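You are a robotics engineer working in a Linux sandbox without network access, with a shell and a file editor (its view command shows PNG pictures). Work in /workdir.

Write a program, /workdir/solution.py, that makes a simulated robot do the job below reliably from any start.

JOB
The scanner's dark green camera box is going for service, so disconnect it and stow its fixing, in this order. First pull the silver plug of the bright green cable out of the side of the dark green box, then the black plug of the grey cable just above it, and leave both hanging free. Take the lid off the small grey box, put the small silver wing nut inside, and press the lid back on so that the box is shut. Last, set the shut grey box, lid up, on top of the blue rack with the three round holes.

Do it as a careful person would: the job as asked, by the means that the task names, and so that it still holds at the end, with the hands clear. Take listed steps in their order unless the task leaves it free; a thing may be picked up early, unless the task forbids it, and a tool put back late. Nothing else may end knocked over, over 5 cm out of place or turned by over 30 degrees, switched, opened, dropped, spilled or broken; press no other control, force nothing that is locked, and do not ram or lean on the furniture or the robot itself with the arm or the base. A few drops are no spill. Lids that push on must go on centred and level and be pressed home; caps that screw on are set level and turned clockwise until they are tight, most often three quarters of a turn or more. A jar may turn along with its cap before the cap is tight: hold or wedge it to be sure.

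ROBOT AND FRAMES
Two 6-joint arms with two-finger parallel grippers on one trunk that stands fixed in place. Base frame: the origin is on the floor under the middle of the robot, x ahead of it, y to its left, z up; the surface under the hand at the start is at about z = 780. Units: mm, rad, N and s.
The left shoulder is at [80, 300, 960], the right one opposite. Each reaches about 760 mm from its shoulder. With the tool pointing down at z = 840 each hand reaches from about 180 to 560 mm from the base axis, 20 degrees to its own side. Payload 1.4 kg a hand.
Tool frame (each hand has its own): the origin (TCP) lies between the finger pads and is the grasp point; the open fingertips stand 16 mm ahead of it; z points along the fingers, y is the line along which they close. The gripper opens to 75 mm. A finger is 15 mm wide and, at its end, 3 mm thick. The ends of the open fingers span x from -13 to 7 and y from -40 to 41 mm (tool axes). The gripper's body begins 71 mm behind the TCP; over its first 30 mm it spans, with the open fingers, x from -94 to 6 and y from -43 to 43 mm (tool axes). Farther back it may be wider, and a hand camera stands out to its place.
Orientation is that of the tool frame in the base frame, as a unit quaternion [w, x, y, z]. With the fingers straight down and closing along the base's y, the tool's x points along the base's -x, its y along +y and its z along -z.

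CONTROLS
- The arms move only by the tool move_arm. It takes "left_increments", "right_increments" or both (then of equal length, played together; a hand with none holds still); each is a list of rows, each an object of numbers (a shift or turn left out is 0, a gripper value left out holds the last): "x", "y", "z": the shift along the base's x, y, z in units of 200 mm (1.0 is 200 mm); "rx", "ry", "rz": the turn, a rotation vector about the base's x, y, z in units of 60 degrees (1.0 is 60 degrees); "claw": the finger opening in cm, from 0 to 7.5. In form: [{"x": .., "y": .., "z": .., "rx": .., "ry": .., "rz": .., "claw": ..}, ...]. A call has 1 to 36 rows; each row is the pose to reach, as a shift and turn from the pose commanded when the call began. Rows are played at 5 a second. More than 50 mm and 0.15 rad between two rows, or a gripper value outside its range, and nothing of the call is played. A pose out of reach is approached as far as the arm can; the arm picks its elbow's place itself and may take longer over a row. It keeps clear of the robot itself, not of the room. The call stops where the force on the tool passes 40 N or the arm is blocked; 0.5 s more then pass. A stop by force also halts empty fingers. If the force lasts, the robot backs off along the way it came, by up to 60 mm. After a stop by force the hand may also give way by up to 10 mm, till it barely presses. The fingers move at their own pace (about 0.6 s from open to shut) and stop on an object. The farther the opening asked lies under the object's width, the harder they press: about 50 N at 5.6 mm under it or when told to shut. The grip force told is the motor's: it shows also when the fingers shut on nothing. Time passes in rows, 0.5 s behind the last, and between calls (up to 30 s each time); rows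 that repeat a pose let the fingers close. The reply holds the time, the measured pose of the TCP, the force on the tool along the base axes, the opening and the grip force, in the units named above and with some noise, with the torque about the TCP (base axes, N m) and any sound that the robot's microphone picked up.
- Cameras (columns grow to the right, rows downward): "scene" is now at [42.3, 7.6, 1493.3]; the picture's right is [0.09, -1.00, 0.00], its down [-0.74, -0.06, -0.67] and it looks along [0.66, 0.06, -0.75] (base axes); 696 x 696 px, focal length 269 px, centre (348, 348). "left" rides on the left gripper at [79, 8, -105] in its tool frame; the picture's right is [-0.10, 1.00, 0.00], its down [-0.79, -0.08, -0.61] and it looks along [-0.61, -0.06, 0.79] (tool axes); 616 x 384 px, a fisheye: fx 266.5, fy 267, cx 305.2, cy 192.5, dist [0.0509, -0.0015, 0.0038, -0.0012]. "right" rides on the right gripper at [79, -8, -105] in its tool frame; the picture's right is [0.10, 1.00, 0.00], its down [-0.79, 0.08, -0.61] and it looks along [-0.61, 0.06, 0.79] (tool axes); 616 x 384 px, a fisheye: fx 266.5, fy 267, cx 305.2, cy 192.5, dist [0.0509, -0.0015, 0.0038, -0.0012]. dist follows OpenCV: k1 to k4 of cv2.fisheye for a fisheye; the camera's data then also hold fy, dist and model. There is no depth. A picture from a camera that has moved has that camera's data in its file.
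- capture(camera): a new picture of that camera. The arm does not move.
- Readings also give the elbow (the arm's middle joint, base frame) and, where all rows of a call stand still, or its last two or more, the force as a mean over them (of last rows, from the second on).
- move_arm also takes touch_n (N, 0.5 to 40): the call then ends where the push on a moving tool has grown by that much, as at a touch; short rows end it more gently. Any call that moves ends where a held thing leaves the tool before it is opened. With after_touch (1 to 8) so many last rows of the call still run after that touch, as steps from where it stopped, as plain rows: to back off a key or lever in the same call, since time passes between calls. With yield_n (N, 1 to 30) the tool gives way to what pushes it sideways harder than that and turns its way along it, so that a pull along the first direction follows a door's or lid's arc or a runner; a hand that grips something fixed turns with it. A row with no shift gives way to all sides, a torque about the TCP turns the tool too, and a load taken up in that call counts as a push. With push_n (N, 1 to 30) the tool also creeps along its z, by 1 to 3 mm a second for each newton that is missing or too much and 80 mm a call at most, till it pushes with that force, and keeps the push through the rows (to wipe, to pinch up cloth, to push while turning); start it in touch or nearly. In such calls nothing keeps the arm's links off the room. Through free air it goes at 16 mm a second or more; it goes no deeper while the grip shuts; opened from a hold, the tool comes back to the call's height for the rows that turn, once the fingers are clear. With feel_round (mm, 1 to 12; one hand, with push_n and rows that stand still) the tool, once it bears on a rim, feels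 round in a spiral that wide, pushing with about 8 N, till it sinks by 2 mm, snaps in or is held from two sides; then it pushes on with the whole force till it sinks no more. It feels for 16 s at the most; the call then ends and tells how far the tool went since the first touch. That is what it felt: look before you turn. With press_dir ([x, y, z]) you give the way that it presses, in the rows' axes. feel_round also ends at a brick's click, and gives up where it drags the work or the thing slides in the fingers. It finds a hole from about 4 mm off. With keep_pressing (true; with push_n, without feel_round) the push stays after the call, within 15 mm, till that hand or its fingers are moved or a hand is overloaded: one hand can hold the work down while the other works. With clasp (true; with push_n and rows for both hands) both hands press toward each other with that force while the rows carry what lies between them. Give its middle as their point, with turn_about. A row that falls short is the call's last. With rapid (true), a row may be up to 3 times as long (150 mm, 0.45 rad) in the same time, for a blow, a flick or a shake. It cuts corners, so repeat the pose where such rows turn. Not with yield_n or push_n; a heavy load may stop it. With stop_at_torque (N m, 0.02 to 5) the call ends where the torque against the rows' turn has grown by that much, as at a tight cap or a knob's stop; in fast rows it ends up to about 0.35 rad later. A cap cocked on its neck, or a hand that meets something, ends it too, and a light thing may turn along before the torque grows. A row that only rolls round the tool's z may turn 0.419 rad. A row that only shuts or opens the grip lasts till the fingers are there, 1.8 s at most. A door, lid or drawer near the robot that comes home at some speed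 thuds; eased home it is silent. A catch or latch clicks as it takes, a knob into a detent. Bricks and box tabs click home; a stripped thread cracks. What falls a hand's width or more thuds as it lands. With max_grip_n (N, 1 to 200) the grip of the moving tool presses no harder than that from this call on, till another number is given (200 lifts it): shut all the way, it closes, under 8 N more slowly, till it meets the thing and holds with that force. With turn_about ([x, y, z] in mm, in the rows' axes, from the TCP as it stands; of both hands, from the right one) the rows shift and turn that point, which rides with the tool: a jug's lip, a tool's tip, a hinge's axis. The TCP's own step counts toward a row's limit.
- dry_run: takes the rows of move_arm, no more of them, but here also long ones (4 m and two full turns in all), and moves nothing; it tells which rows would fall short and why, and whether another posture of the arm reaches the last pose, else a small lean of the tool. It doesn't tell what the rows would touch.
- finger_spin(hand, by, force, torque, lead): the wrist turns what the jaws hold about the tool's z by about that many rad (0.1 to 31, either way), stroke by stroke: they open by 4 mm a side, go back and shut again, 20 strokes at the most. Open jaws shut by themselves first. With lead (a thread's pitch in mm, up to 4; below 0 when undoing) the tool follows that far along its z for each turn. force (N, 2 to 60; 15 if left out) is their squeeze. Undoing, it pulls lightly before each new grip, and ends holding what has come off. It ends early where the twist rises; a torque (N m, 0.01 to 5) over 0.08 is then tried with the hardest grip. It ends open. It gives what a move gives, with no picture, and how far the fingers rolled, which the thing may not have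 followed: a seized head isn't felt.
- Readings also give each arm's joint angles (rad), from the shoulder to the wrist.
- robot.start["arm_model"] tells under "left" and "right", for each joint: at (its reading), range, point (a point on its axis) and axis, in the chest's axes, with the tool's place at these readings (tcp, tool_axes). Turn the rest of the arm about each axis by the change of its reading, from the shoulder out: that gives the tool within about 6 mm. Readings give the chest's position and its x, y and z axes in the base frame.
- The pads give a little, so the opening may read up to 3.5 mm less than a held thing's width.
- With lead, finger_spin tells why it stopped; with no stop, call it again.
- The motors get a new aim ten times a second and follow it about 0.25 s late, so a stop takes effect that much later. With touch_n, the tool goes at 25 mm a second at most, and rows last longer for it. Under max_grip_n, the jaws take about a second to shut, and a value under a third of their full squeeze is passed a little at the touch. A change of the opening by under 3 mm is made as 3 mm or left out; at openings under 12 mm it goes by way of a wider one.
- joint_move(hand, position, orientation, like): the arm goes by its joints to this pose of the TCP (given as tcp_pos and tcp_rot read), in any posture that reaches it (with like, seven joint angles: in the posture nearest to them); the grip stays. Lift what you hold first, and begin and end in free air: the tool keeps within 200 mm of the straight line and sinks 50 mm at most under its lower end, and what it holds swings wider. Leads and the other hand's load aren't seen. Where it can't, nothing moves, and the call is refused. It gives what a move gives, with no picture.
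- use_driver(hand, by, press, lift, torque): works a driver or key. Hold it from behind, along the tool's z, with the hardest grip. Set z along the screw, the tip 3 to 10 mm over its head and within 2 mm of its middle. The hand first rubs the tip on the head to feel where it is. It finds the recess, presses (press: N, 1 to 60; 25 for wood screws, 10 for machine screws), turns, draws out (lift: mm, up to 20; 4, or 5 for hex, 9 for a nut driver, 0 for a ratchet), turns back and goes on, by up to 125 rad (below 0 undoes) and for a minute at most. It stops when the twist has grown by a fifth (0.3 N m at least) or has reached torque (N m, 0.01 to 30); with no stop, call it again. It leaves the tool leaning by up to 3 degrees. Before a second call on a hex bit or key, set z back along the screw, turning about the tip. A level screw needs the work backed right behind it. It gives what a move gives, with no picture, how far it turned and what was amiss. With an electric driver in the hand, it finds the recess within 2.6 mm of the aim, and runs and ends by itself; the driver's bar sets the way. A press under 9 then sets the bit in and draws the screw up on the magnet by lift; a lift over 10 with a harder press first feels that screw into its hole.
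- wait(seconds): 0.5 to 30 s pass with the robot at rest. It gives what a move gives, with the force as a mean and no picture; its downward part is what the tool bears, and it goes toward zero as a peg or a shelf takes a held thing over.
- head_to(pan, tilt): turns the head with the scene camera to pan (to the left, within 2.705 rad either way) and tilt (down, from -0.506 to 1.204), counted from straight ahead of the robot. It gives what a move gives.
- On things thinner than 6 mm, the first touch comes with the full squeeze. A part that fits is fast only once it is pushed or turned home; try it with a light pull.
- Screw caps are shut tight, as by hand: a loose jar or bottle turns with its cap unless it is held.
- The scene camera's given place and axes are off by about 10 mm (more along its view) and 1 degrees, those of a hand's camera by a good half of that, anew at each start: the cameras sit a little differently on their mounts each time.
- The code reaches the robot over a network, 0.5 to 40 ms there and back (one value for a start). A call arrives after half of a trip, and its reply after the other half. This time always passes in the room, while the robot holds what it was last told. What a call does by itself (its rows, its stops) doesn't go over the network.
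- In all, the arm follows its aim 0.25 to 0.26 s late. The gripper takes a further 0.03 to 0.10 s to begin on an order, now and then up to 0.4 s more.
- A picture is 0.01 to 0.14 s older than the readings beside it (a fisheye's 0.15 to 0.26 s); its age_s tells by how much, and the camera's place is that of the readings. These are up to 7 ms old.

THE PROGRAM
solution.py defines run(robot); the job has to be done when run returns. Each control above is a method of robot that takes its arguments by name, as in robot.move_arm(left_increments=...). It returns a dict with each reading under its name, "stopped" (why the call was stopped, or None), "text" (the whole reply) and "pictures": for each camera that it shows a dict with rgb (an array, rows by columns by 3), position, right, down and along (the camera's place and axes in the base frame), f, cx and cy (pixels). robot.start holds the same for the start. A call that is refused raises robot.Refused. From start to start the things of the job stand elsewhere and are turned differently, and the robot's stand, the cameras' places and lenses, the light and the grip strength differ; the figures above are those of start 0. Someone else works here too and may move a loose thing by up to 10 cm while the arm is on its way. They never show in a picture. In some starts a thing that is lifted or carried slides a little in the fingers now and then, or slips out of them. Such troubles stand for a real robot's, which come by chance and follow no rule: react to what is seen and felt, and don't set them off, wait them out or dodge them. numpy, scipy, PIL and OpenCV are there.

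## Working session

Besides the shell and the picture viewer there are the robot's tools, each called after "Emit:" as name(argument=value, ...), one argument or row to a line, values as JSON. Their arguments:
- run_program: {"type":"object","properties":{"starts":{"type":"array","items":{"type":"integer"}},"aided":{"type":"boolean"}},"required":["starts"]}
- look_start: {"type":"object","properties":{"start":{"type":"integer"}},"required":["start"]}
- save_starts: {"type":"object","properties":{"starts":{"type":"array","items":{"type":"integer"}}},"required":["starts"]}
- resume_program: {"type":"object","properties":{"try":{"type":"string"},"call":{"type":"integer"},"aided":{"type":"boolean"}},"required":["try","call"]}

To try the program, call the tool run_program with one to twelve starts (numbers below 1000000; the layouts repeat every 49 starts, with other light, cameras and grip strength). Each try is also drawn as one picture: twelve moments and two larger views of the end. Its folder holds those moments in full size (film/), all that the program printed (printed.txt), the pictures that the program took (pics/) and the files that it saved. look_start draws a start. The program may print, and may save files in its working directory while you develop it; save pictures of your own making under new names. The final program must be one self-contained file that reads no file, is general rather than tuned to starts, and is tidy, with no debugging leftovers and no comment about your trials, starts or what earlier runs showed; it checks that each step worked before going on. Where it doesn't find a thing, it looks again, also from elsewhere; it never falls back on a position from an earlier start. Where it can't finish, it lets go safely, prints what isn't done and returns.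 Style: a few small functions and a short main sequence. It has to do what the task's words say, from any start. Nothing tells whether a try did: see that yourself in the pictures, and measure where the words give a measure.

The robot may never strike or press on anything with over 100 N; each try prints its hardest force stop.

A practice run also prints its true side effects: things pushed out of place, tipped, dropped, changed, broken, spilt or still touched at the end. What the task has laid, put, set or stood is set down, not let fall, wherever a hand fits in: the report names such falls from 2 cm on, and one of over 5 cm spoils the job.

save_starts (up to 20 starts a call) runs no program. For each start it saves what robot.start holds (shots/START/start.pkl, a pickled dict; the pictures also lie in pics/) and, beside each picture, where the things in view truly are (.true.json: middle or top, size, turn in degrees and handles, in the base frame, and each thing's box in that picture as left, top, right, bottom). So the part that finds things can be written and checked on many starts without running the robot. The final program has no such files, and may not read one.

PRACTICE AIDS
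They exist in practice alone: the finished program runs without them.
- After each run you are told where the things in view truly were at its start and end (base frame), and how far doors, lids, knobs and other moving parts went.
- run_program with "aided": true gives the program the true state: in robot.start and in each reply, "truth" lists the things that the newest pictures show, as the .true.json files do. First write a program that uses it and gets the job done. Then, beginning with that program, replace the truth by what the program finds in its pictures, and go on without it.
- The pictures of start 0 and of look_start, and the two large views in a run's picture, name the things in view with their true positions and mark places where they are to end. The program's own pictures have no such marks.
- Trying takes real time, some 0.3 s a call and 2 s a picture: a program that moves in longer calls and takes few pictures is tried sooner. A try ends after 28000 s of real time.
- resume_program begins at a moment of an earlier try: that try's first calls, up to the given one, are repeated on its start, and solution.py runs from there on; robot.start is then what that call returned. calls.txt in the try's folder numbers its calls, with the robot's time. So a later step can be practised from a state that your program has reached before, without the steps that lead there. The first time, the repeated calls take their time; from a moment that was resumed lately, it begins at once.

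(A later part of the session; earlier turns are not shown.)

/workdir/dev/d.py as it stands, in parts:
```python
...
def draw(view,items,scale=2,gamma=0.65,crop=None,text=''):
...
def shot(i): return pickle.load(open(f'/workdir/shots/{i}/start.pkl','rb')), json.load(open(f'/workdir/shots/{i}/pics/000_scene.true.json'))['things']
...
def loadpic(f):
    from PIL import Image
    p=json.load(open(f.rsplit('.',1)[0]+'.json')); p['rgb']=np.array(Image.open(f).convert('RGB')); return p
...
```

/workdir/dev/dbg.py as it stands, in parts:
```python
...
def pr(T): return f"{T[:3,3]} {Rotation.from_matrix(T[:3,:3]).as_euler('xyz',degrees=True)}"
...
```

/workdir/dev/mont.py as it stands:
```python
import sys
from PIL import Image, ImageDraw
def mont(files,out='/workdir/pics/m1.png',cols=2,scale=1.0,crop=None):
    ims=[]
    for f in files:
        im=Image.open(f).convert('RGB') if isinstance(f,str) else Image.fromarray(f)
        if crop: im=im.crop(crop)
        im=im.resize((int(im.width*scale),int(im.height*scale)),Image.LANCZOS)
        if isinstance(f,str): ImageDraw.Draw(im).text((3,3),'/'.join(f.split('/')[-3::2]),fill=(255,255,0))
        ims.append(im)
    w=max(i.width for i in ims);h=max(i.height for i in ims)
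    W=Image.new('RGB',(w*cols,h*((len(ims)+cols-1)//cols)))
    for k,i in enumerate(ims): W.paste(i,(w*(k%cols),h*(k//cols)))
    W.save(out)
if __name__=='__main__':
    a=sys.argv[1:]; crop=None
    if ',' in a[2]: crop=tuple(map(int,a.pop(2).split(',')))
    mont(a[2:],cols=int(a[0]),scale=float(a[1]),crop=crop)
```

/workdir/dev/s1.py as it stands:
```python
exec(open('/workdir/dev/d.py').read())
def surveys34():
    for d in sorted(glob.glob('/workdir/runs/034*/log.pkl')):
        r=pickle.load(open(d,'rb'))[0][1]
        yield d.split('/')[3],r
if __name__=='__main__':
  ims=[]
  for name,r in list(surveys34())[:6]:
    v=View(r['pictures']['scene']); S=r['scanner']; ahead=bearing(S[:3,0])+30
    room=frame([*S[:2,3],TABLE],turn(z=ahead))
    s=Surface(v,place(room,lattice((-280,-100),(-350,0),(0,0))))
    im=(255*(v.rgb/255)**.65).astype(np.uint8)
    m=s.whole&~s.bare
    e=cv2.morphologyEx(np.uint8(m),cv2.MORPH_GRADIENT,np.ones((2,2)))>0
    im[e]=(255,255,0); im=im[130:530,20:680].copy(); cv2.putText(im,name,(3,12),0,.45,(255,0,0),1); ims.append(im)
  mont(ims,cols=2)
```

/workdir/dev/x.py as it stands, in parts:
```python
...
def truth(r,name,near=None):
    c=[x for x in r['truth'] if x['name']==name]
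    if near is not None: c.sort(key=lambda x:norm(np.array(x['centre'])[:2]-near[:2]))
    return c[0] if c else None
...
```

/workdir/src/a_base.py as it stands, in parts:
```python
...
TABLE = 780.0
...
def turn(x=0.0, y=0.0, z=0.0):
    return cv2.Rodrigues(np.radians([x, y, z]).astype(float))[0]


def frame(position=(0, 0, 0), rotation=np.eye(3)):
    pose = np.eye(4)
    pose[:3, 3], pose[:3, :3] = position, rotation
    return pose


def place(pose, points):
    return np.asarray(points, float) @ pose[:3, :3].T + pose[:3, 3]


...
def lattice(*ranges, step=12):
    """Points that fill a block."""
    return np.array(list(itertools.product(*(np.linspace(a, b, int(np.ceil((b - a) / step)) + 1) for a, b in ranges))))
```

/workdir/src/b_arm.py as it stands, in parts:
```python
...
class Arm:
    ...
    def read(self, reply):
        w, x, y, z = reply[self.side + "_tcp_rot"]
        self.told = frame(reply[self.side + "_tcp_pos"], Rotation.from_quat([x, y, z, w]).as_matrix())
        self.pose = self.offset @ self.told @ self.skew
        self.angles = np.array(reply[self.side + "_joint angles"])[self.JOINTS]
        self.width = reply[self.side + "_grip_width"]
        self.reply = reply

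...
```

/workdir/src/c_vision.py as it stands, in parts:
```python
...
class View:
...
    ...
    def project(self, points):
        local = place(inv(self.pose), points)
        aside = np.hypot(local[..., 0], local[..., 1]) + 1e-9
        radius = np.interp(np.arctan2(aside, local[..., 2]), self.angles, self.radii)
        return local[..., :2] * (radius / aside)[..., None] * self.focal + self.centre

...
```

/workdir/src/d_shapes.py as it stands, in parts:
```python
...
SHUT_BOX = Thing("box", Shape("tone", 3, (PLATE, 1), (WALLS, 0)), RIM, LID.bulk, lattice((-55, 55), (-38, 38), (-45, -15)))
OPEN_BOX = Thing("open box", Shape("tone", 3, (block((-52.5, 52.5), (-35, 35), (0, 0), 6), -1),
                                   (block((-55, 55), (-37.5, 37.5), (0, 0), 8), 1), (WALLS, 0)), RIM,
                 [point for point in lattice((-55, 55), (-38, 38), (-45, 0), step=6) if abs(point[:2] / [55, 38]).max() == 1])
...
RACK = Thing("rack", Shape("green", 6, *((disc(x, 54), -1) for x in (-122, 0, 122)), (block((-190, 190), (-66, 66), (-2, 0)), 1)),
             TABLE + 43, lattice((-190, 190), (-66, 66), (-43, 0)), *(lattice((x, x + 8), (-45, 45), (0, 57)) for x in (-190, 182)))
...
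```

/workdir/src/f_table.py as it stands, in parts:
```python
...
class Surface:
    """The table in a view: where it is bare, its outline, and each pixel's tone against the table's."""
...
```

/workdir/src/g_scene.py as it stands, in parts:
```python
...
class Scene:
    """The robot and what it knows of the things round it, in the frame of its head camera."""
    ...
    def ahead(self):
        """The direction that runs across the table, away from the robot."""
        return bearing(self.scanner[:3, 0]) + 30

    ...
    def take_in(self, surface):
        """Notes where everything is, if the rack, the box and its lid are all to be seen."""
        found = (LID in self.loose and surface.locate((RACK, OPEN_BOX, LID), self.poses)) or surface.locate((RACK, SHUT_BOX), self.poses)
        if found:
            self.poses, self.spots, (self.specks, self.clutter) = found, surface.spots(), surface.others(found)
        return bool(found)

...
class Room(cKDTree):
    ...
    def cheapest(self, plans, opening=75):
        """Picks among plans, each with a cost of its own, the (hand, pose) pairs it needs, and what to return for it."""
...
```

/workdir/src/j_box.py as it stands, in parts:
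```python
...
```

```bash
    """The pose, in the box's frame, in which a shut hand bears on the box's end wall."""
    return frame(rotation=turn(z=90 - 90 * helper.sign)) @ frame([-55 - gap, 0, -22], pointing(0, 55, 90 * helper.sign)) @ frame([0, 0, -15])


def opening_plans(scene, room):
    """Ways to grip the box and to stand it where the other hand can brace it."""
    box = scene.poses[SHUT_BOX]
    for hand, point in itertools.product(scene.hands, scene.spots):
        helper = scene.other(hand)
        spot = frame([*point[:2], RIM], turn(z=helper.yaw_to(point) + 90 - 90 * helper.sign))
        cost = 2 * room.crowding(spot, SHUT_BOX.bulk) + norm(change(box, spot)[0]) / 150 + 2 * (hand is not scene.nearest(scene.poses[RACK]))
        for yaw, lean in itertools.product((90, 270), (10, 20, 30, 40, 50)):
            stances = [(helper, spot @ brace(helper)), (hand, box @ handle(yaw, lean)),
                       (hand, spot @ handle(90, lean)), (helper, spot @ brace(helper, 45))]
            yield cost + abs(lean - 20) / 5, stances, (hand, yaw, lean, spot)


def prise(hand, helper):
    """One hand holds the box down by the friction on its wall while the other pulls the lid up."""
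    box, grasp = hand.pose @ hand.held, hand.pose
    helper.reach(box @ brace(helper, 8), 10)
    stance = box @ brace(helper, 2)
    helper.move(stance, 4)
    tip = place(stance, [0, 0, 15])
    for inward, down in [(4, 1), (11, 3), *((11, down) for down in np.arange(4, 8.5, 0.3))]:
        force = box[:3, :3] @ [inward * helper.sign, 0, -down]
        play({hand: hand.aim_for(grasp, -force, tip), helper: helper.aim_for(stance, force, tip)}, 5)
        if "heard" in hand.reply:
            break
    play({hand: hand.aim_for(raised(grasp, 35)), helper: helper.aim_for(stance @ frame([0, 0, -60]))}, 10)
    helper.move(raised(stance @ frame([0, 0, -90]), 30), 20)


def lid_plans(scene, hand, room):
    for point, aside in itertools.product(scene.spots, (0, -30, 30)):
        spot = frame([*point[:2], LID.level], turn(z=hand.yaw_to(point) + aside + 90 - bearing(hand.held[1, :3])))
        cost = 3 * room.crowding(spot, LID.bulk) + norm(point - hand.pose[:3, 3]) / 100
        yield cost, [(hand, spot @ inv(hand.held))], spot


def open_box(scene):
    """Takes the lid off and lays it on the table."""
    scene.survey()
    if LID in scene.poses:
        return
    room = scene.room(SHUT_BOX)
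    hand, yaw, lean, spot = room.cheapest(opening_plans(scene, room))
    scene.poses[SHUT_BOX] = scene.poses[SHUT_BOX] @ frame(rotation=turn(z=yaw - 90))
    take(scene, hand, SHUT_BOX, 90, lean)
    if lift(scene, hand):
        set_down(scene, hand, spot)
        hand.move(raised(hand.pose, 2))
        helper = scene.other(hand)
        travel(scene, helper, raised(spot @ brace(helper, 60), 40))
        helper.sight(SHUT_BOX, hand.pose @ hand.held, 12)
        helper.grip(0)
        prise(hand, helper)
        scene.park(helper)
        if lift(scene, hand):
            raise Failed("the lid stayed on")
    room = scene.room(LID)
    set_down(scene, hand, room.cheapest(lid_plans(scene, hand, room)))
    hand.release()


def above(hand, pose, level, lean=25):
    return frame([*pose[:2, 3], level], pointing(hand.yaw_to(pose[:3, 3]), lean))


def seek_nut(scene):
    """Looks closely at one speck after another; gives the hand that has found the nut."""
    for surface in scene.surfaces():
        if scene.take_in(surface) and OPEN_BOX in scene.poses:
            box = scene.poses[OPEN_BOX]
            for speck in [speck for speck in scene.specks if norm(change(box, speck)[0]) < 450][:3]:
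                hand = scene.nearest(speck)
                travel(scene, hand, above(hand, box, RIM + 70))
                hand.sight(OPEN_BOX, box, 12)
                travel(scene, hand, above(hand, speck, TABLE + 120))
                scene.poses[NUT], score = find_nut(hand.look(), speck[:3, 3], 40)
                if score > 0.4:
                    return hand
                scene.park(hand)
    raise Failed("the wing nut is not to be seen")


def pinch(yaw, lean):
    """The tool's pose on the nut, with the fingertips just off the table."""
    return frame([0, 0, 7], pointing(yaw, lean)) @ frame([0, 0, -12])


def nut_plans(scene, hand):
    nut, box = scene.poses[NUT], scene.poses[OPEN_BOX]
    turns = {0: 0, 15: 1, 165: 1, 30: 3, 150: 3, 90: 6}
    for yaw, flip, lean, inside in itertools.product(turns, (0, 180), (5, 15, 25, 33, 40), range(0, 360, 15)):
        grasp = pinch(yaw + flip, lean)
        bed = box @ frame([0, 0, -43], turn(z=inside))
        yield turns[yaw] + abs(lean - 15) / 5, [(hand, nut @ grasp), (hand, bed @ grasp)], (grasp, bed)


def stow_nut(scene):
    hand = seek_nut(scene)
    grasp, bed = scene.room(NUT).cheapest(nut_plans(scene, hand), 45)
    travel(scene, hand, raised(scene.poses[NUT] @ grasp, 55))
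    seen, score = find_nut(hand.look(), scene.poses[NUT][:3, 3], 20)
    if score < 0.3:
        raise Failed("the wing nut is not where it was seen")
    scene.poses[NUT][:3, 3] = seen[:3, 3]
    hand.grip(52)
    hand.reach(raised(scene.poses[NUT] @ grasp, 22), 15, 2)
    hand.move(scene.poses[NUT] @ grasp, 5, -UP)
    hand.close_on(NUT, inv(grasp), (1, 42))
    hand.move(hand.within_reach(raised(hand.pose, 30)), 10)
    set_down(scene, hand, bed)
    hand.check_load()
    hand.release(hand.width + 12)


def grasps(scene, thing, leans):
    for hand, yaw, lean in itertools.product(scene.hands, (90, 270, 0, 180), leans):
        yield abs(lean - 20) / 5 + 6 * (yaw % 180 == 0), (hand, scene.poses[thing] @ handle(yaw, lean)), (hand, yaw, lean)


def closing_plans(scene, thing, box):
    for (cost, stance, (hand, yaw, lean)), flip in itertools.product(grasps(scene, thing, (10, 20, 30, 40, 50)), (0, 180)):
        seat = box @ frame(rotation=turn(z=flip))
        yield cost, [stance, (hand, seat @ handle(yaw, lean))], (hand, yaw, lean, seat)


def shut_box(scene):
    """Fetches the lid, sets it on the box centred and level, and presses it home."""
    scene.survey()
    lid, box = (LID, OPEN_BOX) if LID in scene.poses else (SHUT_BOX, SHUT_BOX)
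    hand, yaw, lean, seat = scene.room(lid, box).cheapest(closing_plans(scene, lid, scene.poses[box]))
    take(scene, hand, lid, yaw, lean)
    if lid is LID:
        scene.poses[box] = seat
        hand.move(hand.within_reach(raised(hand.pose, 30)), 10)
        travel(scene, hand, raised(seat @ inv(hand.held), 35))
    for _ in range(4):
        if lift(scene, hand):
            set_down(scene, hand, scene.poses[SHUT_BOX])
            hand.release()
            scene.loose.discard(LID)
            return
        goal = scene.poses[OPEN_BOX] @ inv(hand.held)
        hand.reach(raised(goal, 14), 8, 2)
        for push in range(2, 23, 4):
            play({hand: hand.aim_for(goal, -UP * push, scene.poses[OPEN_BOX][:3, 3])}, 6)
            if "heard" in hand.reply:
                break
        hand.move(goal, 8)
    raise Failed("the lid did not go home")


def shelving_plans(scene):
    """Ways to grip the box and to stand it on a web of the rack, by choice lengthwise across it."""
    places = list(itertools.product(WEBS, (0, -12, 12, -24, 24), range(0, 360, 10)))
    for cost, stance, (hand, yaw, lean) in grasps(scene, SHUT_BOX, (10, 20, 30, 40, 48, 56, 64)):
        for web, aside, angle in places:
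            spot = scene.poses[RACK] @ frame([web, aside, RIM - TABLE], turn(z=angle))
            if (spot[:3, :3] @ turn(z=yaw - hand.yaw_to(spot[:3, 3])))[0, 0] > 0.7:
                yield (cost + abs(aside) / 2 + 5 * np.cos(np.radians(angle)) ** 2,
                       [(hand, spot @ handle(yaw, lean)), stance], (hand, yaw, lean, spot))


def shelve_box(scene):
    scene.survey()
    hand, yaw, lean, spot = scene.room(SHUT_BOX).cheapest(shelving_plans(scene))
    travel(scene, hand, spot @ frame(turn(z=yaw) @ [-80, 0, 50]) @ handle(yaw, min(lean, 35)))
    hand.sight(RACK, scene.poses[RACK], 15)
    offset, skew = hand.offset, hand.skew
    take(scene, hand, SHUT_BOX, yaw, lean)
    hand.move(hand.within_reach(raised(hand.pose, 25)), 10)
    hand.correct(offset @ hand.told @ skew)
    set_down(scene, hand, spot)
    hand.release()
    scene.park()


E
cat > src/k_run.py <<'E'
# ---------------------------------------------------------------- the job

STEPS = [("find the camera box", see_scanner),
         ("pull the silver plug", lambda scene: unplug(scene, "silver")),
         ("pull the black plug", lambda scene: unplug(scene, "black")),
         ("take the lid off the box", open_box),
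         ("put the wing nut in the box", stow_nut),
         ("press the lid on", shut_box),
         ("set the box on the rack", shelve_box)]


def attempt(scene, what, step):
    try:
        step(scene)
        return True
    except (Failed, scene.robot.Refused) as trouble:
        print(f"Could not {what}: {trouble}")
        return False


def persist(scene, what, step):
    """Tries a step until it has worked, with the hands emptied and drawn back after each failure."""
    for _ in range(6):
        if attempt(scene, what, step):
            return True
        if scene.scanner is not None and not any(attempt(scene, "let go", let_go) for _ in range(3)):
            break
    return False


def run(robot):
    scene = Scene(robot)
    for done, (what, step) in enumerate(STEPS):
        if not persist(scene, what, step):
            print("Not done:", "; ".join(what for what, _ in STEPS[done:]))
            return
    print("The job is done.")
E
python3 - <<'E'
def sub(f,a,b):
    s=open(f).read(); assert a in s,(f,a); open(f,'w').write(s.replace(a,b,1))
f='/workdir/src/c_vision.py'
sub(f,'"""A picture with its camera. Pixels covered by the hidden point sets carry no edges."""','"""A picture with its camera."""')
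sub(f,'pose=None, hidden=()):','pose=None):')
sub(f,'        blank = np.where(filled(self.rgb.shape[:2], map(self.project, hidden), 2), np.nan, 0)\n','')
sub(f,'''{"tone": grey / (np.median(grey) + 15) + blank,
                         "green": 3 * (green - red) / (green + red) + blank}''','''{"tone": grey / (np.median(grey) + 15), "green": 3 * (green - red) / (green + red)}''')
sub(f,'''    def project(self''','''    def without(self, *bodies):
        """Blanks the pixels that some convex bodies cover, so that they carry no edges."""
        for channel in self.channels.values():
            channel[filled(channel.shape, map(self.project, bodies), 2)] = np.nan
        return self

    def project(self''')
E
cat > dev/dbg.py <<'E'


# ======== development hooks
import pickle, time, os, sys, traceback
np.set_printoptions(precision=1,suppress=True,linewidth=200)
_T0=time.process_time(); _D={'n':0,'clock':0,'truth':[],'k':0}
def log(*a):
    with open('log.txt','a') as f: print(f"[{_D['n']} {_D['clock']:.0f}s]",*a,file=f)
def pr(T): return f"{T[:3,3]} {Rotation.from_matrix(T[:3,:3]).as_euler('xyz',degrees=True)}"
_NAMES={'parts box':'box','parts box lid':'lid','wing nut':'nut','blue component rack':'rack'}
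class Proxy:
    def __init__(s,r): s._r=r; s.start=r.start; s.Refused=r.Refused
    def __getattr__(s,name):
        f=getattr(s._r,name)
        def g(**k):
            _D['n']+=1; r=f(**k); _D['clock']=r.get('clock',_D['clock'])
            if r.get('stopped') or 'heard' in r or 'out of reach' in r['text']: log('   note',r.get('stopped'),r.get('heard'),[x[:30] for x in r if 'out of' in x])
            if name=='capture' and 'truth' in r:
                t=' | '.join(f"{_NAMES[t['name']]} {[round(c) for c in t['centre']]} {t.get('yaw')} {t.get('tilt')}" for t in r['truth'] if t['name'] in _NAMES and (t['name'],tuple(t['centre']),t.get('yaw'),t.get('tilt')) not in _D['truth'])
                _D['truth']+=[(t['name'],tuple(t['centre']),t.get('yaw'),t.get('tilt')) for t in r['truth'] if t['name'] in _NAMES]
                if t: log('   TRUE',t)
            return r
        return g
def dump(view,shape,T,text):
    im=(255*(view.rgb/255)**.7).astype(np.uint8).copy(); P=shape if isinstance(shape,np.ndarray) else shape.edges(place(inv(T),view.pose[:3,3]))[0][:,0]
    for u in view.project(place(T,P)):
        if np.abs(u).max()<1e4: cv2.circle(im,(int(round(u[0])),int(round(u[1]))),0,(255,0,0),-1)
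    _D['k']+=1; os.makedirs('d',exist_ok=True); cv2.imwrite(f"d/{_D['n']:03d}_{_D['k']:02d}{text}.png",im[...,::-1]); return f"d/{_D['n']:03d}_{_D['k']:02d}{text}"
_SH={id(t.shape):t.name.replace(' ','') for t in(LID,SHUT_BOX,OPEN_BOX,RACK)}; _SH[id(SCANNER)]='scanner'
_fit=fit
def fit(view,shape,guess,spread):
    T,q=_fit(view,shape,guess,spread)
    if id(shape) in _SH:
        n=_SH[id(shape)]; log('  fit',sys._getframe(1).f_code.co_name,n,f'q={q:.2f}',*change(guess,T),'at',T[:3,3].round(),round(bearing(T[:3,0])))
        f=dump(view,shape,T,n); pickle.dump(dict(pose=view.pose,nan=np.packbits(np.isnan(view.channels['tone'])),guess=guess,spread=spread,T=T,q=q,who=sys._getframe(1).f_code.co_name),open(f+'.pkl','wb'))
    return T,q
_fn=find_nut
def find_nut(view,near,span):
    T,s=_fn(view,near,span); log('  nut',f's={s:.2f}',T[:3,3]-near,'at',T[:3,3].round(),round(bearing(T[:3,0])))
    f=dump(view,np.array([[0,0,9],[17,0,19],[-17,0,19],[25,0,19],[-25,0,19]]),T,'nut'); pickle.dump(dict(pose=view.pose,nan=np.packbits(np.isnan(view.channels['tone'])),guess=near,spread=span,T=T,q=s,who=''),open(f+'.pkl','wb')); return T,s
def _short(x):
    if isinstance(x,Hand): return x.side
    if isinstance(x,Thing): return x.name
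    if isinstance(x,np.ndarray) and x.shape==(4,4): return pr(x)
    if isinstance(x,tuple): return '('+', '.join(map(_short,x))+')'
    return str(x) if isinstance(x,(int,float,str,np.floating,np.bool_)) else ''
def _trace(owner,name):
    f=getattr(owner,name) if owner else globals()[name]
    def g(*a,**k):
        t=time.process_time(); r=f(*a,**k); h=[x for x in a if isinstance(x,Hand)]
        log(' ',name,*filter(None,map(_short,a)),'->',_short(r),*(['| now',pr(h[0].pose),'w',h[0].width] if h and name!='sight' else []),*(['| off',*change(h[0].told,h[0].pose)] if name=='sight' else []),f'cpu {time.process_time()-t:.1f}' if time.process_time()-t>2 else '')
        return r
    setattr(owner,name,g) if owner else globals().__setitem__(name,g)
for _o,_n in ((Room,'cheapest'),(Hand,'sight'),(Hand,'close_on'),(Hand,'release'),(None,'lift'),(None,'set_down'),(None,'prise'),(Scene,'take_in')): _trace(_o,_n)
class _P(pickle.Pickler):
    def persistent_id(s,o):
        if isinstance(o,Proxy): return 'robot'
        if isinstance(o,Thing): return o.name
        if o is Scene or o is Hand: return o.__name__
_attempt=attempt
def attempt(scene,what,step):
    log('STEP',what)
    if what!='let go': _P(open(f"state_{_D['n']}.pkl",'wb')).dump((what,{**scene.__dict__,'hands':[{**h.__dict__,'reply':{}} for h in scene.hands]}))
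    def logged(s):
        try: step(s)
        except Exception as e: log('FAILED',repr(e),[f.name for f in traceback.extract_tb(e.__traceback__) if f.name not in('g','logged')]); raise
    return _attempt(scene,what,logged)
_run=run
def run(robot):
    robot=Proxy(robot)
    if not RESUME: _run(robot)
    else:
        u=pickle.Unpickler(open(f'/workdir/runs/{RESUME[0]}/state_{RESUME[1]}.pkl','rb'))
        class U(pickle.Unpickler):
            def persistent_load(s,i): return robot if i=='robot' else {t.name:t for t in(LID,SHUT_BOX,OPEN_BOX,RACK,NUT)}[i]
        what,d=U(open(f'/workdir/runs/{RESUME[0]}/state_{RESUME[1]}.pkl','rb')).load(); _D['n']=RESUME[1]
        scene=Scene.__new__(Scene); scene.__dict__.update(d); scene.hands=[Hand.__new__(Hand) for _ in range(2)]
        for h,x in zip(scene.hands,d['hands']): h.__dict__.update(x)
        for w,step in STEPS[[w for w,_ in STEPS].index(what):][:RESUME[2] if len(RESUME)>2 else 9]:
            if not persist(scene,w,step): print('gave up',w); break
    if 'truth' in robot.start: robot.capture(camera='scene')
    log('END cpu',round(time.process_time()-_T0))
E
cat > dev/b.sh <<'E'
#!/bin/bash
cd /workdir; cat src/*.py dev/dbg.py > solution.py; echo "RESUME=${1:-None}" >> solution.py; python3 -c "exec(open('solution.py').read())"
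E
chmod +x dev/b.sh; dev/b.sh; cat src/*.py | wc -l; head -5 runs/034_start1/calls.txt
```

```text
1031
1 2.8 s move_arm
2 5.9 s move_arm
3 7.5 s move_arm
4 10.6 s move_arm
5 11.7 s head_to
```

```bash
cd /workdir; wc -l src/*; cat > dev/s3.py <<'E'
exec(open('/workdir/dev/s1.py').read().split("if __name__")[0])
for name,r in surveys34():
    i=int(name.split('start')[1]); s,t=shot(i)
    class R: start=s
    sc=Scene(R); sc.scanner=r['scanner']
    seeds = place(frame(sc.scanner[:3, 3] * [1, 1, 0], turn(z=sc.ahead())), lattice((-280, -100), (-350, 0), (TABLE, TABLE)))
    t0=time.time(); ok=sc.take_in(Surface(View(r['pictures']['scene']),seeds)); t1=time.time()
    n=truth(r,'wing nut')
    print(name,ok,len(sc.spots),len(sc.clutter),'nut',n and n['centre'][:2],[s[:2,3].round().astype(int).tolist() for s in sc.specks])
    room=sc.room(SHUT_BOX); h,yaw,lean,spot=room.cheapest(opening_plans(sc,room)); t2=time.time()
    sc.poses[SHUT_BOX]=spot; sc.specks=[]
    h2,y2,l2,s2=sc.room(SHUT_BOX).cheapest(shelving_plans(sc)); t3=time.time()
    print('    ',h.side,yaw,lean,pr(spot),'|',h2.side,y2,l2,pr(inv(sc.poses[RACK])@s2),f'{t1-t0:.1f} {t2-t1:.1f} {t3-t2:.1f}')
E
python3 dev/s3.py
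```

```text
   82 src/a_base.py
  138 src/b_arm.py
  176 src/c_vision.py
   62 src/d_shapes.py
   62 src/e_hand.py
   98 src/f_table.py
   80 src/g_scene.py
   73 src/h_moves.py
   40 src/i_plugs.py
  183 src/j_box.py
   37 src/k_run.py
 1031 total
034_start1 True 388 13932 nut [393.0, 142.0] [[403, 142]]
     right 270 20 [ 400. -175.  825.] [  0.    0.  -54.4] | right 90 40 [61.  0. 45.] [   0.    0. -160.] 0.7 2.2 2.0
034_start11 True 341 7160 nut [558.0, 258.0] [[586, 270], [1070, -187], [491, 15]]
     left 270 20 [450. 175. 825.] [   0.     0.  -129.4] | left 90 64 [61. 12. 45.] [  0.   0. 130.] 0.7 1.9 4.9
034_start13 True 254 11032 nut [477.0, -320.0] [[942, -467], [467, -326]]
     right 270 20 [ 325. -350.  825.] [  0.    0.  -67.8] | right 0 30 [-61.   0.  45.] [  0.   0. -90.] 6.6 1.2 3.6
034_start17 True 366 13920 nut [458.0, 69.0] [[473, 75], [1131, -429]]
     right 270 20 [ 450. -100.  825.] [  0.    0.  -45.7] | right 90 30 [61.  0. 45.] [  0.   0. 100.] 2.7 2.9 1.4
034_start23 True 361 8688 nut [425.0, 24.0] [[434, 35]]
     right 270 20 [ 400. -250.  825.] [  0.    0.  -58.3] | right 0 64 [-61.  -0.  45.] [  0.   0. -90.] 8.2 2.6 6.9
034_start31 True 298 8524 nut [599.0, 234.0] [[599, 228]]
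     left 270 30 [475. 125. 825.] [   0.     0.  -134.3] | right 180 40 [61. -0. 45.] [ 0.  0. 60.] 0.8 2.0 5.3
034_start5 True 336 7944 nut None [[651, 70]]
     right 270 40 [ 500. -100.  825.] [  0.    0.  -42.3] | right 90 64 [61. 24. 45.] [  0.   0. 160.] 4.5 3.5 16.4
034_start8 True 354 11480 nut [594.0, -49.0] [[614, -60]]
     right 270 20 [ 450. -125.  825.] [  0.    0.  -47.5] | right 90 48 [61. -0. 45.] [  0.   0. 150.] 2.6 2.2 3.7
```

```bash
cd /workdir; sed -i 's|abs(lean - 20) / 5|(lean / 10 - 2) ** 2|; s|abs(lean - 15) / 5|(lean / 10 - 1.5) ** 2|' src/j_box.py; dev/b.sh
```

```text
(no output)
```

Emit:
run_program(
  starts=[0],
  aided=true,
)

```text
start 0: the program ran to its end; ended at 385 s after 259 calls; force stops 0; side effects: none; picture: runs/035_start0/film.png
truly, at the start (base frame, mm): data plug middle [650.0, 276.0, 1226.0], turned -120.0 degrees; trigger plug middle [659.0, 281.0, 1268.0], turned -120.0 degrees; parts box middle [460.0, -152.0, 802.0], turned -90.0 degrees; wing nut middle [542.0, -19.0, 790.0], turned 50.0 degrees; blue component rack middle [733.0, -178.0, 830.0], turned 160.0 degrees; parts box lid middle [460.0, 298.0, 835.0], turned -90.0 degrees; parts box middle [460.0, 298.0, 802.0], turned -90.0 degrees; parts box lid middle [460.0, -152.0, 835.0], turned -90.0 degrees; black scanner lead middle [762.0, 497.0, 937.0]; black link cable middle [707.0, 439.0, 1161.0]; green data cable middle [654.0, 341.0, 1241.0]; camera box data socket middle [679.0, 259.0, 1226.0], slid to -0.0 (shut 0.0, open 0.0)
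truly, at the end (base frame, mm): data plug middle [653.0, 295.0, 1178.0], turned -129.0 degrees; trigger plug middle [656.0, 286.0, 1242.0], turned -125.0 degrees; parts box middle [418.0, -244.0, 802.0], turned -53.0 degrees; wing nut middle [542.0, -19.0, 790.0], turned 50.0 degrees; blue component rack middle [733.0, -178.0, 830.0], turned 160.0 degrees
truly, parts that move: camera box data socket slides from 0 (shut) to 0 (open) mm: -0 at the start, -0 to -0 on the way, 0 at the end; camera box trigger socket slides from 0 (shut) to 0 (open) mm: 0 at the start, 0 to 0 on the way, 0 at the end
Could not put the wing nut in the box: the open box is not where it was seen
Could not put the wing nut in the box: the open box is not where it was seen
Could not put the wing nut in the box: the open box is not where it was seen
Could not put the wing nut in the box: the open box is not where it was seen
Could not put the wing nut in the box: the open box is not where it was seen
Could not put the wing nut in the box: the open box is not where it was seen
Not done: put the wing nut in the box; press the lid on; set the box on the rack
```

```bash
cd /workdir; cut -c1-210 runs/035_start0/log.txt | head -150
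```

```text
[0 0s] STEP find the camera box
[0 0s]   fit <genexpr> scanner q=0.66 [ 3.8 35.3  6. ] [  0.9  -0.2 -24.3] at [ 645.  255. 1231.] -29
[0 0s]   fit <genexpr> scanner q=0.63 [12.  -6.3 -3.7] [-0.3  0.  -4.4] at [ 671.  264. 1221.] -34
[0 0s]   fit <genexpr> scanner q=0.63 [-22.2 -43.5  -4.3] [-0.3  0.1 19.9] at [ 675.  266. 1220.] -35
[0 0s] STEP pull the silver plug
[5 12s]    TRUE box [460, -152, 802] -90.0 0 | nut [542, -19, 790] 50.0 0 | rack [733, -178, 830] 160.0 0 | lid [460, -152, 835] -90.0 0 | lid [460, 298, 835] -90.0 0
[5 12s]   fit unplug scanner q=0.78 [ 12.6  16.4 -10.8] [ 2.5  3.3 -1.5] at [ 657.  271. 1220.] -31
[8 16s]   fit unplug scanner q=0.68 [-0.1  6.2 -3. ] [-0.1 -0.  -1.2] at [ 657.  278. 1217.] -32
[12 23s]    note None pop []
[15 27s] STEP pull the black plug
[19 30s]   fit unplug scanner q=0.77 [10.9 22.5 -9.5] [ 3.7  2.2 -1. ] at [ 656.  278. 1221.] -30
[23 34s]   fit unplug scanner q=0.74 [ 1.8  1.  -4.7] [-0.9  0.3 -1.3] at [ 658.  279. 1217.] -31
[27 41s]    note None pop []
[30 45s] STEP take the lid off the box
[39 61s]   fit locate rack q=0.85 [ 8.7 -3.4  0.3] [-0.2 -0.   0.1] at [ 736. -195.  823.] 159
[39 61s]   fit locate box q=0.89 [ 9.5 -0.  -0.5] [-0.4 -0.2 -2.2] at [ 467. -164.  824.] 89
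[39 61s]   take_in -> True 
[39 61s]   cheapest -> (right, 270, 20, [ 425. -250.  825.] [  0.    0.  -56.4]) cpu 2.0
[46 72s]   fit sight box q=0.80 [-4.8 21.8  4.9] [4.4 0.  1.9] at [ 462. -143.  830.] -89
[46 72s]   sight right box [ 466.8 -164.5  825. ] [  0.    0.  -91.4] 12 ->  | off [  4.1 -15.7  -3.5] [-4.4 -0.  -1.9] 
[49 75s]   fit sight box q=0.78 [-2.1  2.9  1.2] [-0.1 -0.1  0.6] at [ 465. -162.  826.] -91
[49 75s]   sight right box [ 466.8 -164.5  825. ] [  0.    0.  -91.4] 4 ->  | off [  6.2 -18.7  -4.7] [-4.3  0.1 -2.5] 
[52 80s]   close_on right box [ 3.8  0.4 22.8] [159.9  -0.1 -90.1] (44, 54) ->  | now [ 462.5 -164.5  847.7] [-179.8   20.1  178.7] w 49.1 
[56 83s]    TRUE box [459, -150, 835] -90.0 0 | lid [459, -150, 868] -90.0 0
[56 83s]   fit check_load box q=0.80 [-0.4  0.1 -0.2] [ 0.1 -0.7 -0.2] at [ 466. -163.  859.] -91
[56 83s]   fit lift openbox q=0.48 [12.1 -7.1 -6.3] [ 0.4 -2.4  0.3] at [ 479. -172.  819.] -91
[56 83s]   fit lift box q=0.86 [-1.8 -0.2  2.7] [ 0.1 -0.9  0.1] at [ 464. -163.  861.] -91
[56 83s]   lift right -> True | now [ 462.6 -163.4  881.6] [179.9  19.8 178.6] w 49.1 cpu 2.0
[61 89s]    TRUE box [414, -235, 829] -55.0 4 | lid [416, -235, 861] -55.0 4
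[61 89s]   fit check_load box q=0.80 [ 0.   0.  -0.1] [0.2 0.2 0.1] at [ 425. -250.  850.] -56
[63 92s]   set_down right [ 425. -250.  825.] [  0.    0.  -56.4] ->  | now [ 423.6 -253.7  850.7] [-179.1   19.7 -146.3] w 49.1 
[72 105s]    TRUE box [416, -238, 807] -55.0 4 | lid [418, -238, 840] -55.0 4
[72 105s]   fit sight box q=0.71 [-5.7 16.1 -3.8] [ 3.3  3.1 -0.3] at [ 421. -237.  825.] -57
[72 105s]   sight left box [ 426.6 -253.2  829.3] [  0.1  -0.3 -56.8] 12 ->  | off [  4.1 -15.3  -5.3] [-3.3 -3.1  0.3] 
[86 122s]    note None pop []
[88 126s]   prise right left ->  | now [ 422.5 -256.2  887.7] [-179.3   19.3 -146.7] w 49.1 
[94 137s]    TRUE box [418, -244, 802] -53.0 0 | lid [417, -237, 872] -55.0 3
[94 137s]   fit check_load box q=0.69 [ 0.4 -0.6 -0.2] [ 1.6 -0.2  0.2] at [ 426. -251.  861.] -56
[94 137s]   fit lift openbox q=0.96 [ 3.8 -8.4 -1.9] [ 0.  -2.6  2.4] at [ 429. -258.  823.] -54
[94 137s]   fit lift box q=0.55 [ 0.9 -0.3 -0.1] [ 0.7 -2.2  0.7] at [ 427. -251.  861.] -56
[94 137s]   lift right -> False | now [ 422.5 -252.8  884.4] [-179.3   19.9 -146.2] w 49.1 cpu 2.4
[94 137s]   cheapest -> [450.  75. 785.] [  0.   0. -46.] 
[100 148s]    TRUE lid [443, 81, 819] -45.0 4 | box [460, 298, 802] -90.0 0
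[100 148s]   fit check_load lid q=0.91 [-0.6 -0.2  0.2] [-0.7 -0.7 -0.2] at [447.  74. 811.] -46
[102 152s]   set_down right [450.  75. 785.] [  0.   0. -46.] ->  | now [448.   73.7 806.4] [-179.5   18.5 -135.4] w 49.1 
[105 155s]   release right ->  | now [450.   74.2 894.8] [-179.6   21.7 -135.5] w 75.0 
[105 155s] STEP put the wing nut in the box
[114 166s]   fit locate rack q=0.85 [-0.  -0.1  0.4] [-0.2  0.1  0.1] at [ 736. -195.  823.] 159
[114 166s]   fit locate openbox q=0.43 [17.  16.6 -0. ] [-0.3 -0.2 -0.3] at [ 446. -242.  825.] -54
[114 166s]   fit locate openbox q=0.61 [23.   4.3  0.2] [ 0.3 -0.2  0.5] at [453.  71. 825.] 136
[114 166s]   fit locate openbox q=0.49 [22.9 28.9  0.1] [ 0.3 -0.2 -0.1] at [453.  96. 825.] -135
[114 166s]   fit locate openbox q=0.59 [ 7.1 -3.1 -0.6] [-0.4  0.1 -0.2] at [ 423. -257.  824.] 127
[114 166s]   fit locate openbox q=0.60 [20.8  7.3 -0.1] [-0.3  0.2 -0.8] at [ 437. -247.  825.] -144
[114 166s]   fit locate openbox q=0.45 [12.5 92.6  0.9] [ -0.1   0.2 -43.4] at [671. 733. 826.] -1
[114 166s]   fit locate openbox q=0.45 [-12.6 -57.3  -0.5] [-0.   0.  13.7] at [646. 583. 825.] 146
[114 166s]   fit locate lid q=0.99 [ 2.8 -4.2 -1.2] [-0.2  1.   0.9] at [453.  71. 784.] -45
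[114 166s]   take_in -> True cpu 7.3
[121 184s]    TRUE lid [445, 84, 790] -44.0 0
[121 184s]   fit sight openbox q=0.32 [ -2.5  -0.8 -18.7] [ 15.9 -13.5  -0.6] at [450.  70. 806.] 135
[121 184s] FAILED Failed('the open box is not where it was seen') ['stow_nut', 'seek_nut', 'sight']
[121 184s] STEP let go
[127 191s]   release right 75 ->  | now [437.9  56.6 964.9] [-180.    25.5 -136.6] w 75.0 
[130 198s] STEP put the wing nut in the box
[139 204s]   fit locate rack q=0.86 [-0.2  0.   0.4] [-0.2 -0.1 -0.1] at [ 735. -195.  823.] 159
[139 204s]   fit locate openbox q=0.58 [-0.1  0.1  0.1] [ 0.3 -0.2 -0.3] at [453.  71. 825.] 135
[139 204s]   fit locate openbox q=0.58 [22.7  4.2  0.2] [ 0.3 -0.3  0.1] at [453.  71. 825.] 135
[139 204s]   fit locate openbox q=0.51 [22.7 28.6  0.1] [ 0.4 -0.2 -0.3] at [453.  95. 825.] -135
[139 204s]   fit locate openbox q=0.46 [38.3 22.1  0.1] [  0.1  -0.1 -26.5] at [ 454. -232.  825.] 101
[139 204s]   fit locate openbox q=0.61 [20.7  7.4 -0.1] [-0.3  0.1 -0.4] at [ 437. -247.  825.] -143
[139 204s]   fit locate openbox q=0.47 [53.8  8.7  0.5] [  0.3  -0.5 -31.8] at [718. 646. 825.] 18
[139 204s]   fit locate openbox q=0.51 [-10.4 -19.6  -0.4] [-0.1  0.1  5.7] at [654. 618. 825.] 145
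[139 204s]   fit locate lid q=1.00 [ 0.  -0.  -1.2] [-0.2  1.  -0.1] at [453.  71. 784.] -45
[139 204s]   take_in -> True cpu 6.8
[147 220s]   fit sight openbox q=0.51 [-11.    6.5  16.3] [-2.3 -1.4 -1.5] at [ 426. -240.  841.] -145
[147 220s] FAILED Failed('the open box is not where it was seen') ['stow_nut', 'seek_nut', 'sight']
[147 220s] STEP let go
[153 227s]   release right 75 ->  | now [ 430.  -248.2  963.9] [-180.    25.1 -171.8] w 75.0 
[156 232s] STEP put the wing nut in the box
[165 239s]   fit locate rack q=0.86 [0.2 0.  0.2] [-0.1 -0.   0.1] at [ 736. -195.  823.] 159
[165 239s]   fit locate openbox q=0.58 [0.  0.4 0. ] [-0.2  0.2 -0.1] at [ 437. -246.  825.] -143
[165 239s]   fit locate openbox q=0.59 [22.6  4.3  0.1] [ 0.2 -0.2  0.1] at [453.  71. 825.] 135
[165 239s]   fit locate openbox q=0.42 [22.8 28.7  0.1] [ 0.3 -0.2 -0.4] at [453.  96. 825.] -135
[165 239s]   fit locate openbox q=0.50 [38.5 23.3  0. ] [  0.1  -0.1 -26.4] at [ 454. -231.  825.] 101
[165 239s]   fit locate openbox q=0.59 [20.6  7.9  0. ] [-0.3  0.1 -0.4] at [ 436. -246.  825.] -143
[165 239s]   fit locate openbox q=0.47 [ -5.3 -70.5  -0.4] [  0.1  -0.3 -21.3] at [654. 570. 825.] 21
[165 239s]   fit locate openbox q=0.31 [  0.8 -14.8  -0.2] [ -0.1   0.1 -14.5] at [660. 625. 825.] 118
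[165 239s]   fit locate lid q=1.00 [ 0.  -0.  -1.2] [-0.2  1.   0. ] at [453.  71. 784.] -45
[165 239s]   take_in -> True cpu 7.1
[172 256s]   fit sight openbox q=0.29 [-10.7   2.9 -11.8] [ 16.7 -13.    0. ] at [442.  74. 813.] 136
[172 256s] FAILED Failed('the open box is not where it was seen') ['stow_nut', 'seek_nut', 'sight']
[172 256s] STEP let go
[178 263s]   release right 75 ->  | now [437.   54.7 969.6] [-179.9   25.8 -136.3] w 75.0 
[181 270s] STEP put the wing nut in the box
[190 276s]   fit locate rack q=0.86 [-0.3  0.   0.3] [-0.1  0.1 -0. ] at [ 735. -195.  823.] 159
[190 276s]   fit locate openbox q=0.56 [ 0.2 -0.   0. ] [ 0.2 -0.2  0.1] at [453.  71. 825.] 135
[190 276s]   fit locate openbox q=0.58 [22.8  4.3  0.1] [ 0.2 -0.2  0.3] at [453.  71. 825.] 135
[190 276s]   fit locate openbox q=0.49 [22.8 28.9  0. ] [ 0.2 -0.2 -0.3] at [453.  96. 825.] -135
[190 276s]   fit locate openbox q=0.43 [-36.5 -27.   -0.1] [ -0.    0.  -14.3] at [ 379. -281.  825.] 113
[190 276s]   fit locate openbox q=0.55 [20.8  7.4  0. ] [-0.3  0.2 -0.6] at [ 437. -247.  825.] -144
[190 276s]   fit locate openbox q=0.51 [-30.6  -0.8  -0.6] [-0.4  0.3  0.4] at [635. 648. 824.] 82
[190 276s]   fit locate openbox q=0.45 [-5.2 29.3 -0. ] [-0.2  0.5 25. ] at [661. 678. 825.] -163
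[190 276s]   fit locate lid q=0.99 [-0.1  0.  -1.2] [-0.2  1.   0.1] at [453.  71. 784.] -45
[190 276s]   take_in -> True cpu 7.7
[197 294s]   fit sight openbox q=0.23 [ 14.2   7.3 -14.3] [-0.4  4.5  0.4] at [467.  78. 811.] 136
[197 294s] FAILED Failed('the open box is not where it was seen') ['stow_nut', 'seek_nut', 'sight']
[197 294s] STEP let go
[203 302s]   release right 75 ->  | now [436.9  54.  971. ] [ 179.9   25.3 -137.1] w 75.0 
[206 309s] STEP put the wing nut in the box
[215 316s]   fit locate rack q=0.85 [ 0.3 -0.   0.2] [-0.1  0.1  0. ] at [ 736. -195.  823.] 159
[215 316s]   fit locate openbox q=0.57 [0.  0.  0.1] [ 0.2 -0.2 -0. ] at [453.  71. 825.] 135
[215 316s]   fit locate openbox q=0.57 [22.6  4.2  0.2] [ 0.2 -0.2  0.1] at [453.  71. 825.] 135
[215 316s]   fit locate openbox q=0.45 [22.6 28.5  0.1] [ 0.3 -0.2 -0.6] at [453.  95. 825.] -135
[215 316s]   fit locate openbox q=0.42 [-43.5 -28.9  -0.1] [ -0.2  -0.  -38.4] at [ 372. -283.  825.] 89
[215 316s]   fit locate openbox q=0.58 [20.7  7.5 -0.2] [-0.3  0.1 -0.6] at [ 437. -247.  825.] -144
[215 316s]   fit locate openbox q=0.43 [  0.4 -65.   -0.4] [  0.1   0.  -17.6] at [659. 575. 825.] 25
[215 316s]   fit locate openbox q=0.37 [ 1.6 -9.  -0. ] [ 0.   0.  -0.6] at [661. 631. 825.] 132
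[215 316s]   fit locate lid q=0.99 [ 0.  -0.  -1.2] [-0.2  1.  -0.1] at [453.  71. 784.] -45
[215 316s]   take_in -> True cpu 7.2
[224 333s]   fit sight openbox q=0.46 [-4.4 11.3 -3.9] [-1.1 -0.8 -1.2] at [ 432. -235.  821.] -145
[224 333s] FAILED Failed('the open box is not where it was seen') ['stow_nut', 'seek_nut', 'sight']
[224 333s] STEP let go
[230 340s]   release right 75 ->  | now [ 426.5 -247.9  961.7] [ 179.8   24.3 -172.1] w 75.0 
[233 345s] STEP put the wing nut in the box
[242 352s]   fit locate rack q=0.86 [-0.3 -0.1  0.4] [-0.1  0.1 -0.1] at [ 735. -196.  823.] 159
[242 352s]   fit locate openbox q=0.56 [-0.4  0.4 -0.3] [-0.2  0.1  0.1] at [ 436. -246.  825.] -143
[242 352s]   fit locate openbox q=0.59 [22.7  4.5  0.1] [ 0.3 -0.2  0. ] at [453.  71. 825.] 135
[242 352s]   fit locate openbox q=0.47 [22.8 29.   0. ] [ 0.2 -0.2 -0.3] at [453.  96. 825.] -135
[242 352s]   fit locate openbox q=0.38 [-43.3 -26.   -0. ] [ -0.    0.  -37.6] at [ 373. -280.  825.] 90
[242 352s]   fit locate openbox q=0.56 [20.6  7.5 -0.2] [-0.3  0.1 -1. ] at [ 436. -247.  825.] -144
[242 352s]   fit locate openbox q=0.41 [  3.6 -63.7  -0.1] [  0.   -0.3 -18.8] at [663. 576. 825.] 24
[242 352s]   fit locate openbox q=0.40 [ -4.7 -22.1  -0.3] [-0.  -0.1  4.6] at [655. 617. 825.] 138
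[242 352s]   fit locate lid q=0.99 [ 0.   0.1 -1.2] [-0.2  1.   0.1] at [453.  71. 784.] -45
[242 352s]   take_in -> True cpu 8.8
[249 370s]   fit sight openbox q=0.21 [ 10.1   7.1 -16.7] [ 2.4 -4.3 -1.6] at [463.  78. 808.] 134
[249 370s] FAILED Failed('the open box is not where it was seen') ['stow_nut', 'seek_nut', 'sight']
[249 370s] STEP let go
[255 378s]   release right 75 ->  | now [432.4  52.1 953.5] [ 180.    23.8 -136.3] w 75.0 
[259 385s] END cpu 79
```

```bash
cd /workdir; python3 - <<'E'
exec(open('/workdir/dev/d.py').read())
p=loadpic(glob.glob('runs/035_start0/pics/114_scene.png')[0]); v=View(p)
T=frame([424,-257,825],turn(z=-53)); m=v.project(T[:3,3]).astype(int); c=(m[0]-50,m[1]-40,m[0]+50,m[1]+50)
a=draw(v,[],scale=4,crop=c); b=draw(v,[(OPEN_BOX.shape,T)],scale=4,crop=c)
mont([a,b,glob.glob('runs/035_start0/d/094*openbox.png')[0]],cols=3)
E
```

```text
Traceback (most recent call last):
  File "<stdin>", line 2, in <module>
IndexError: list index out of range
```

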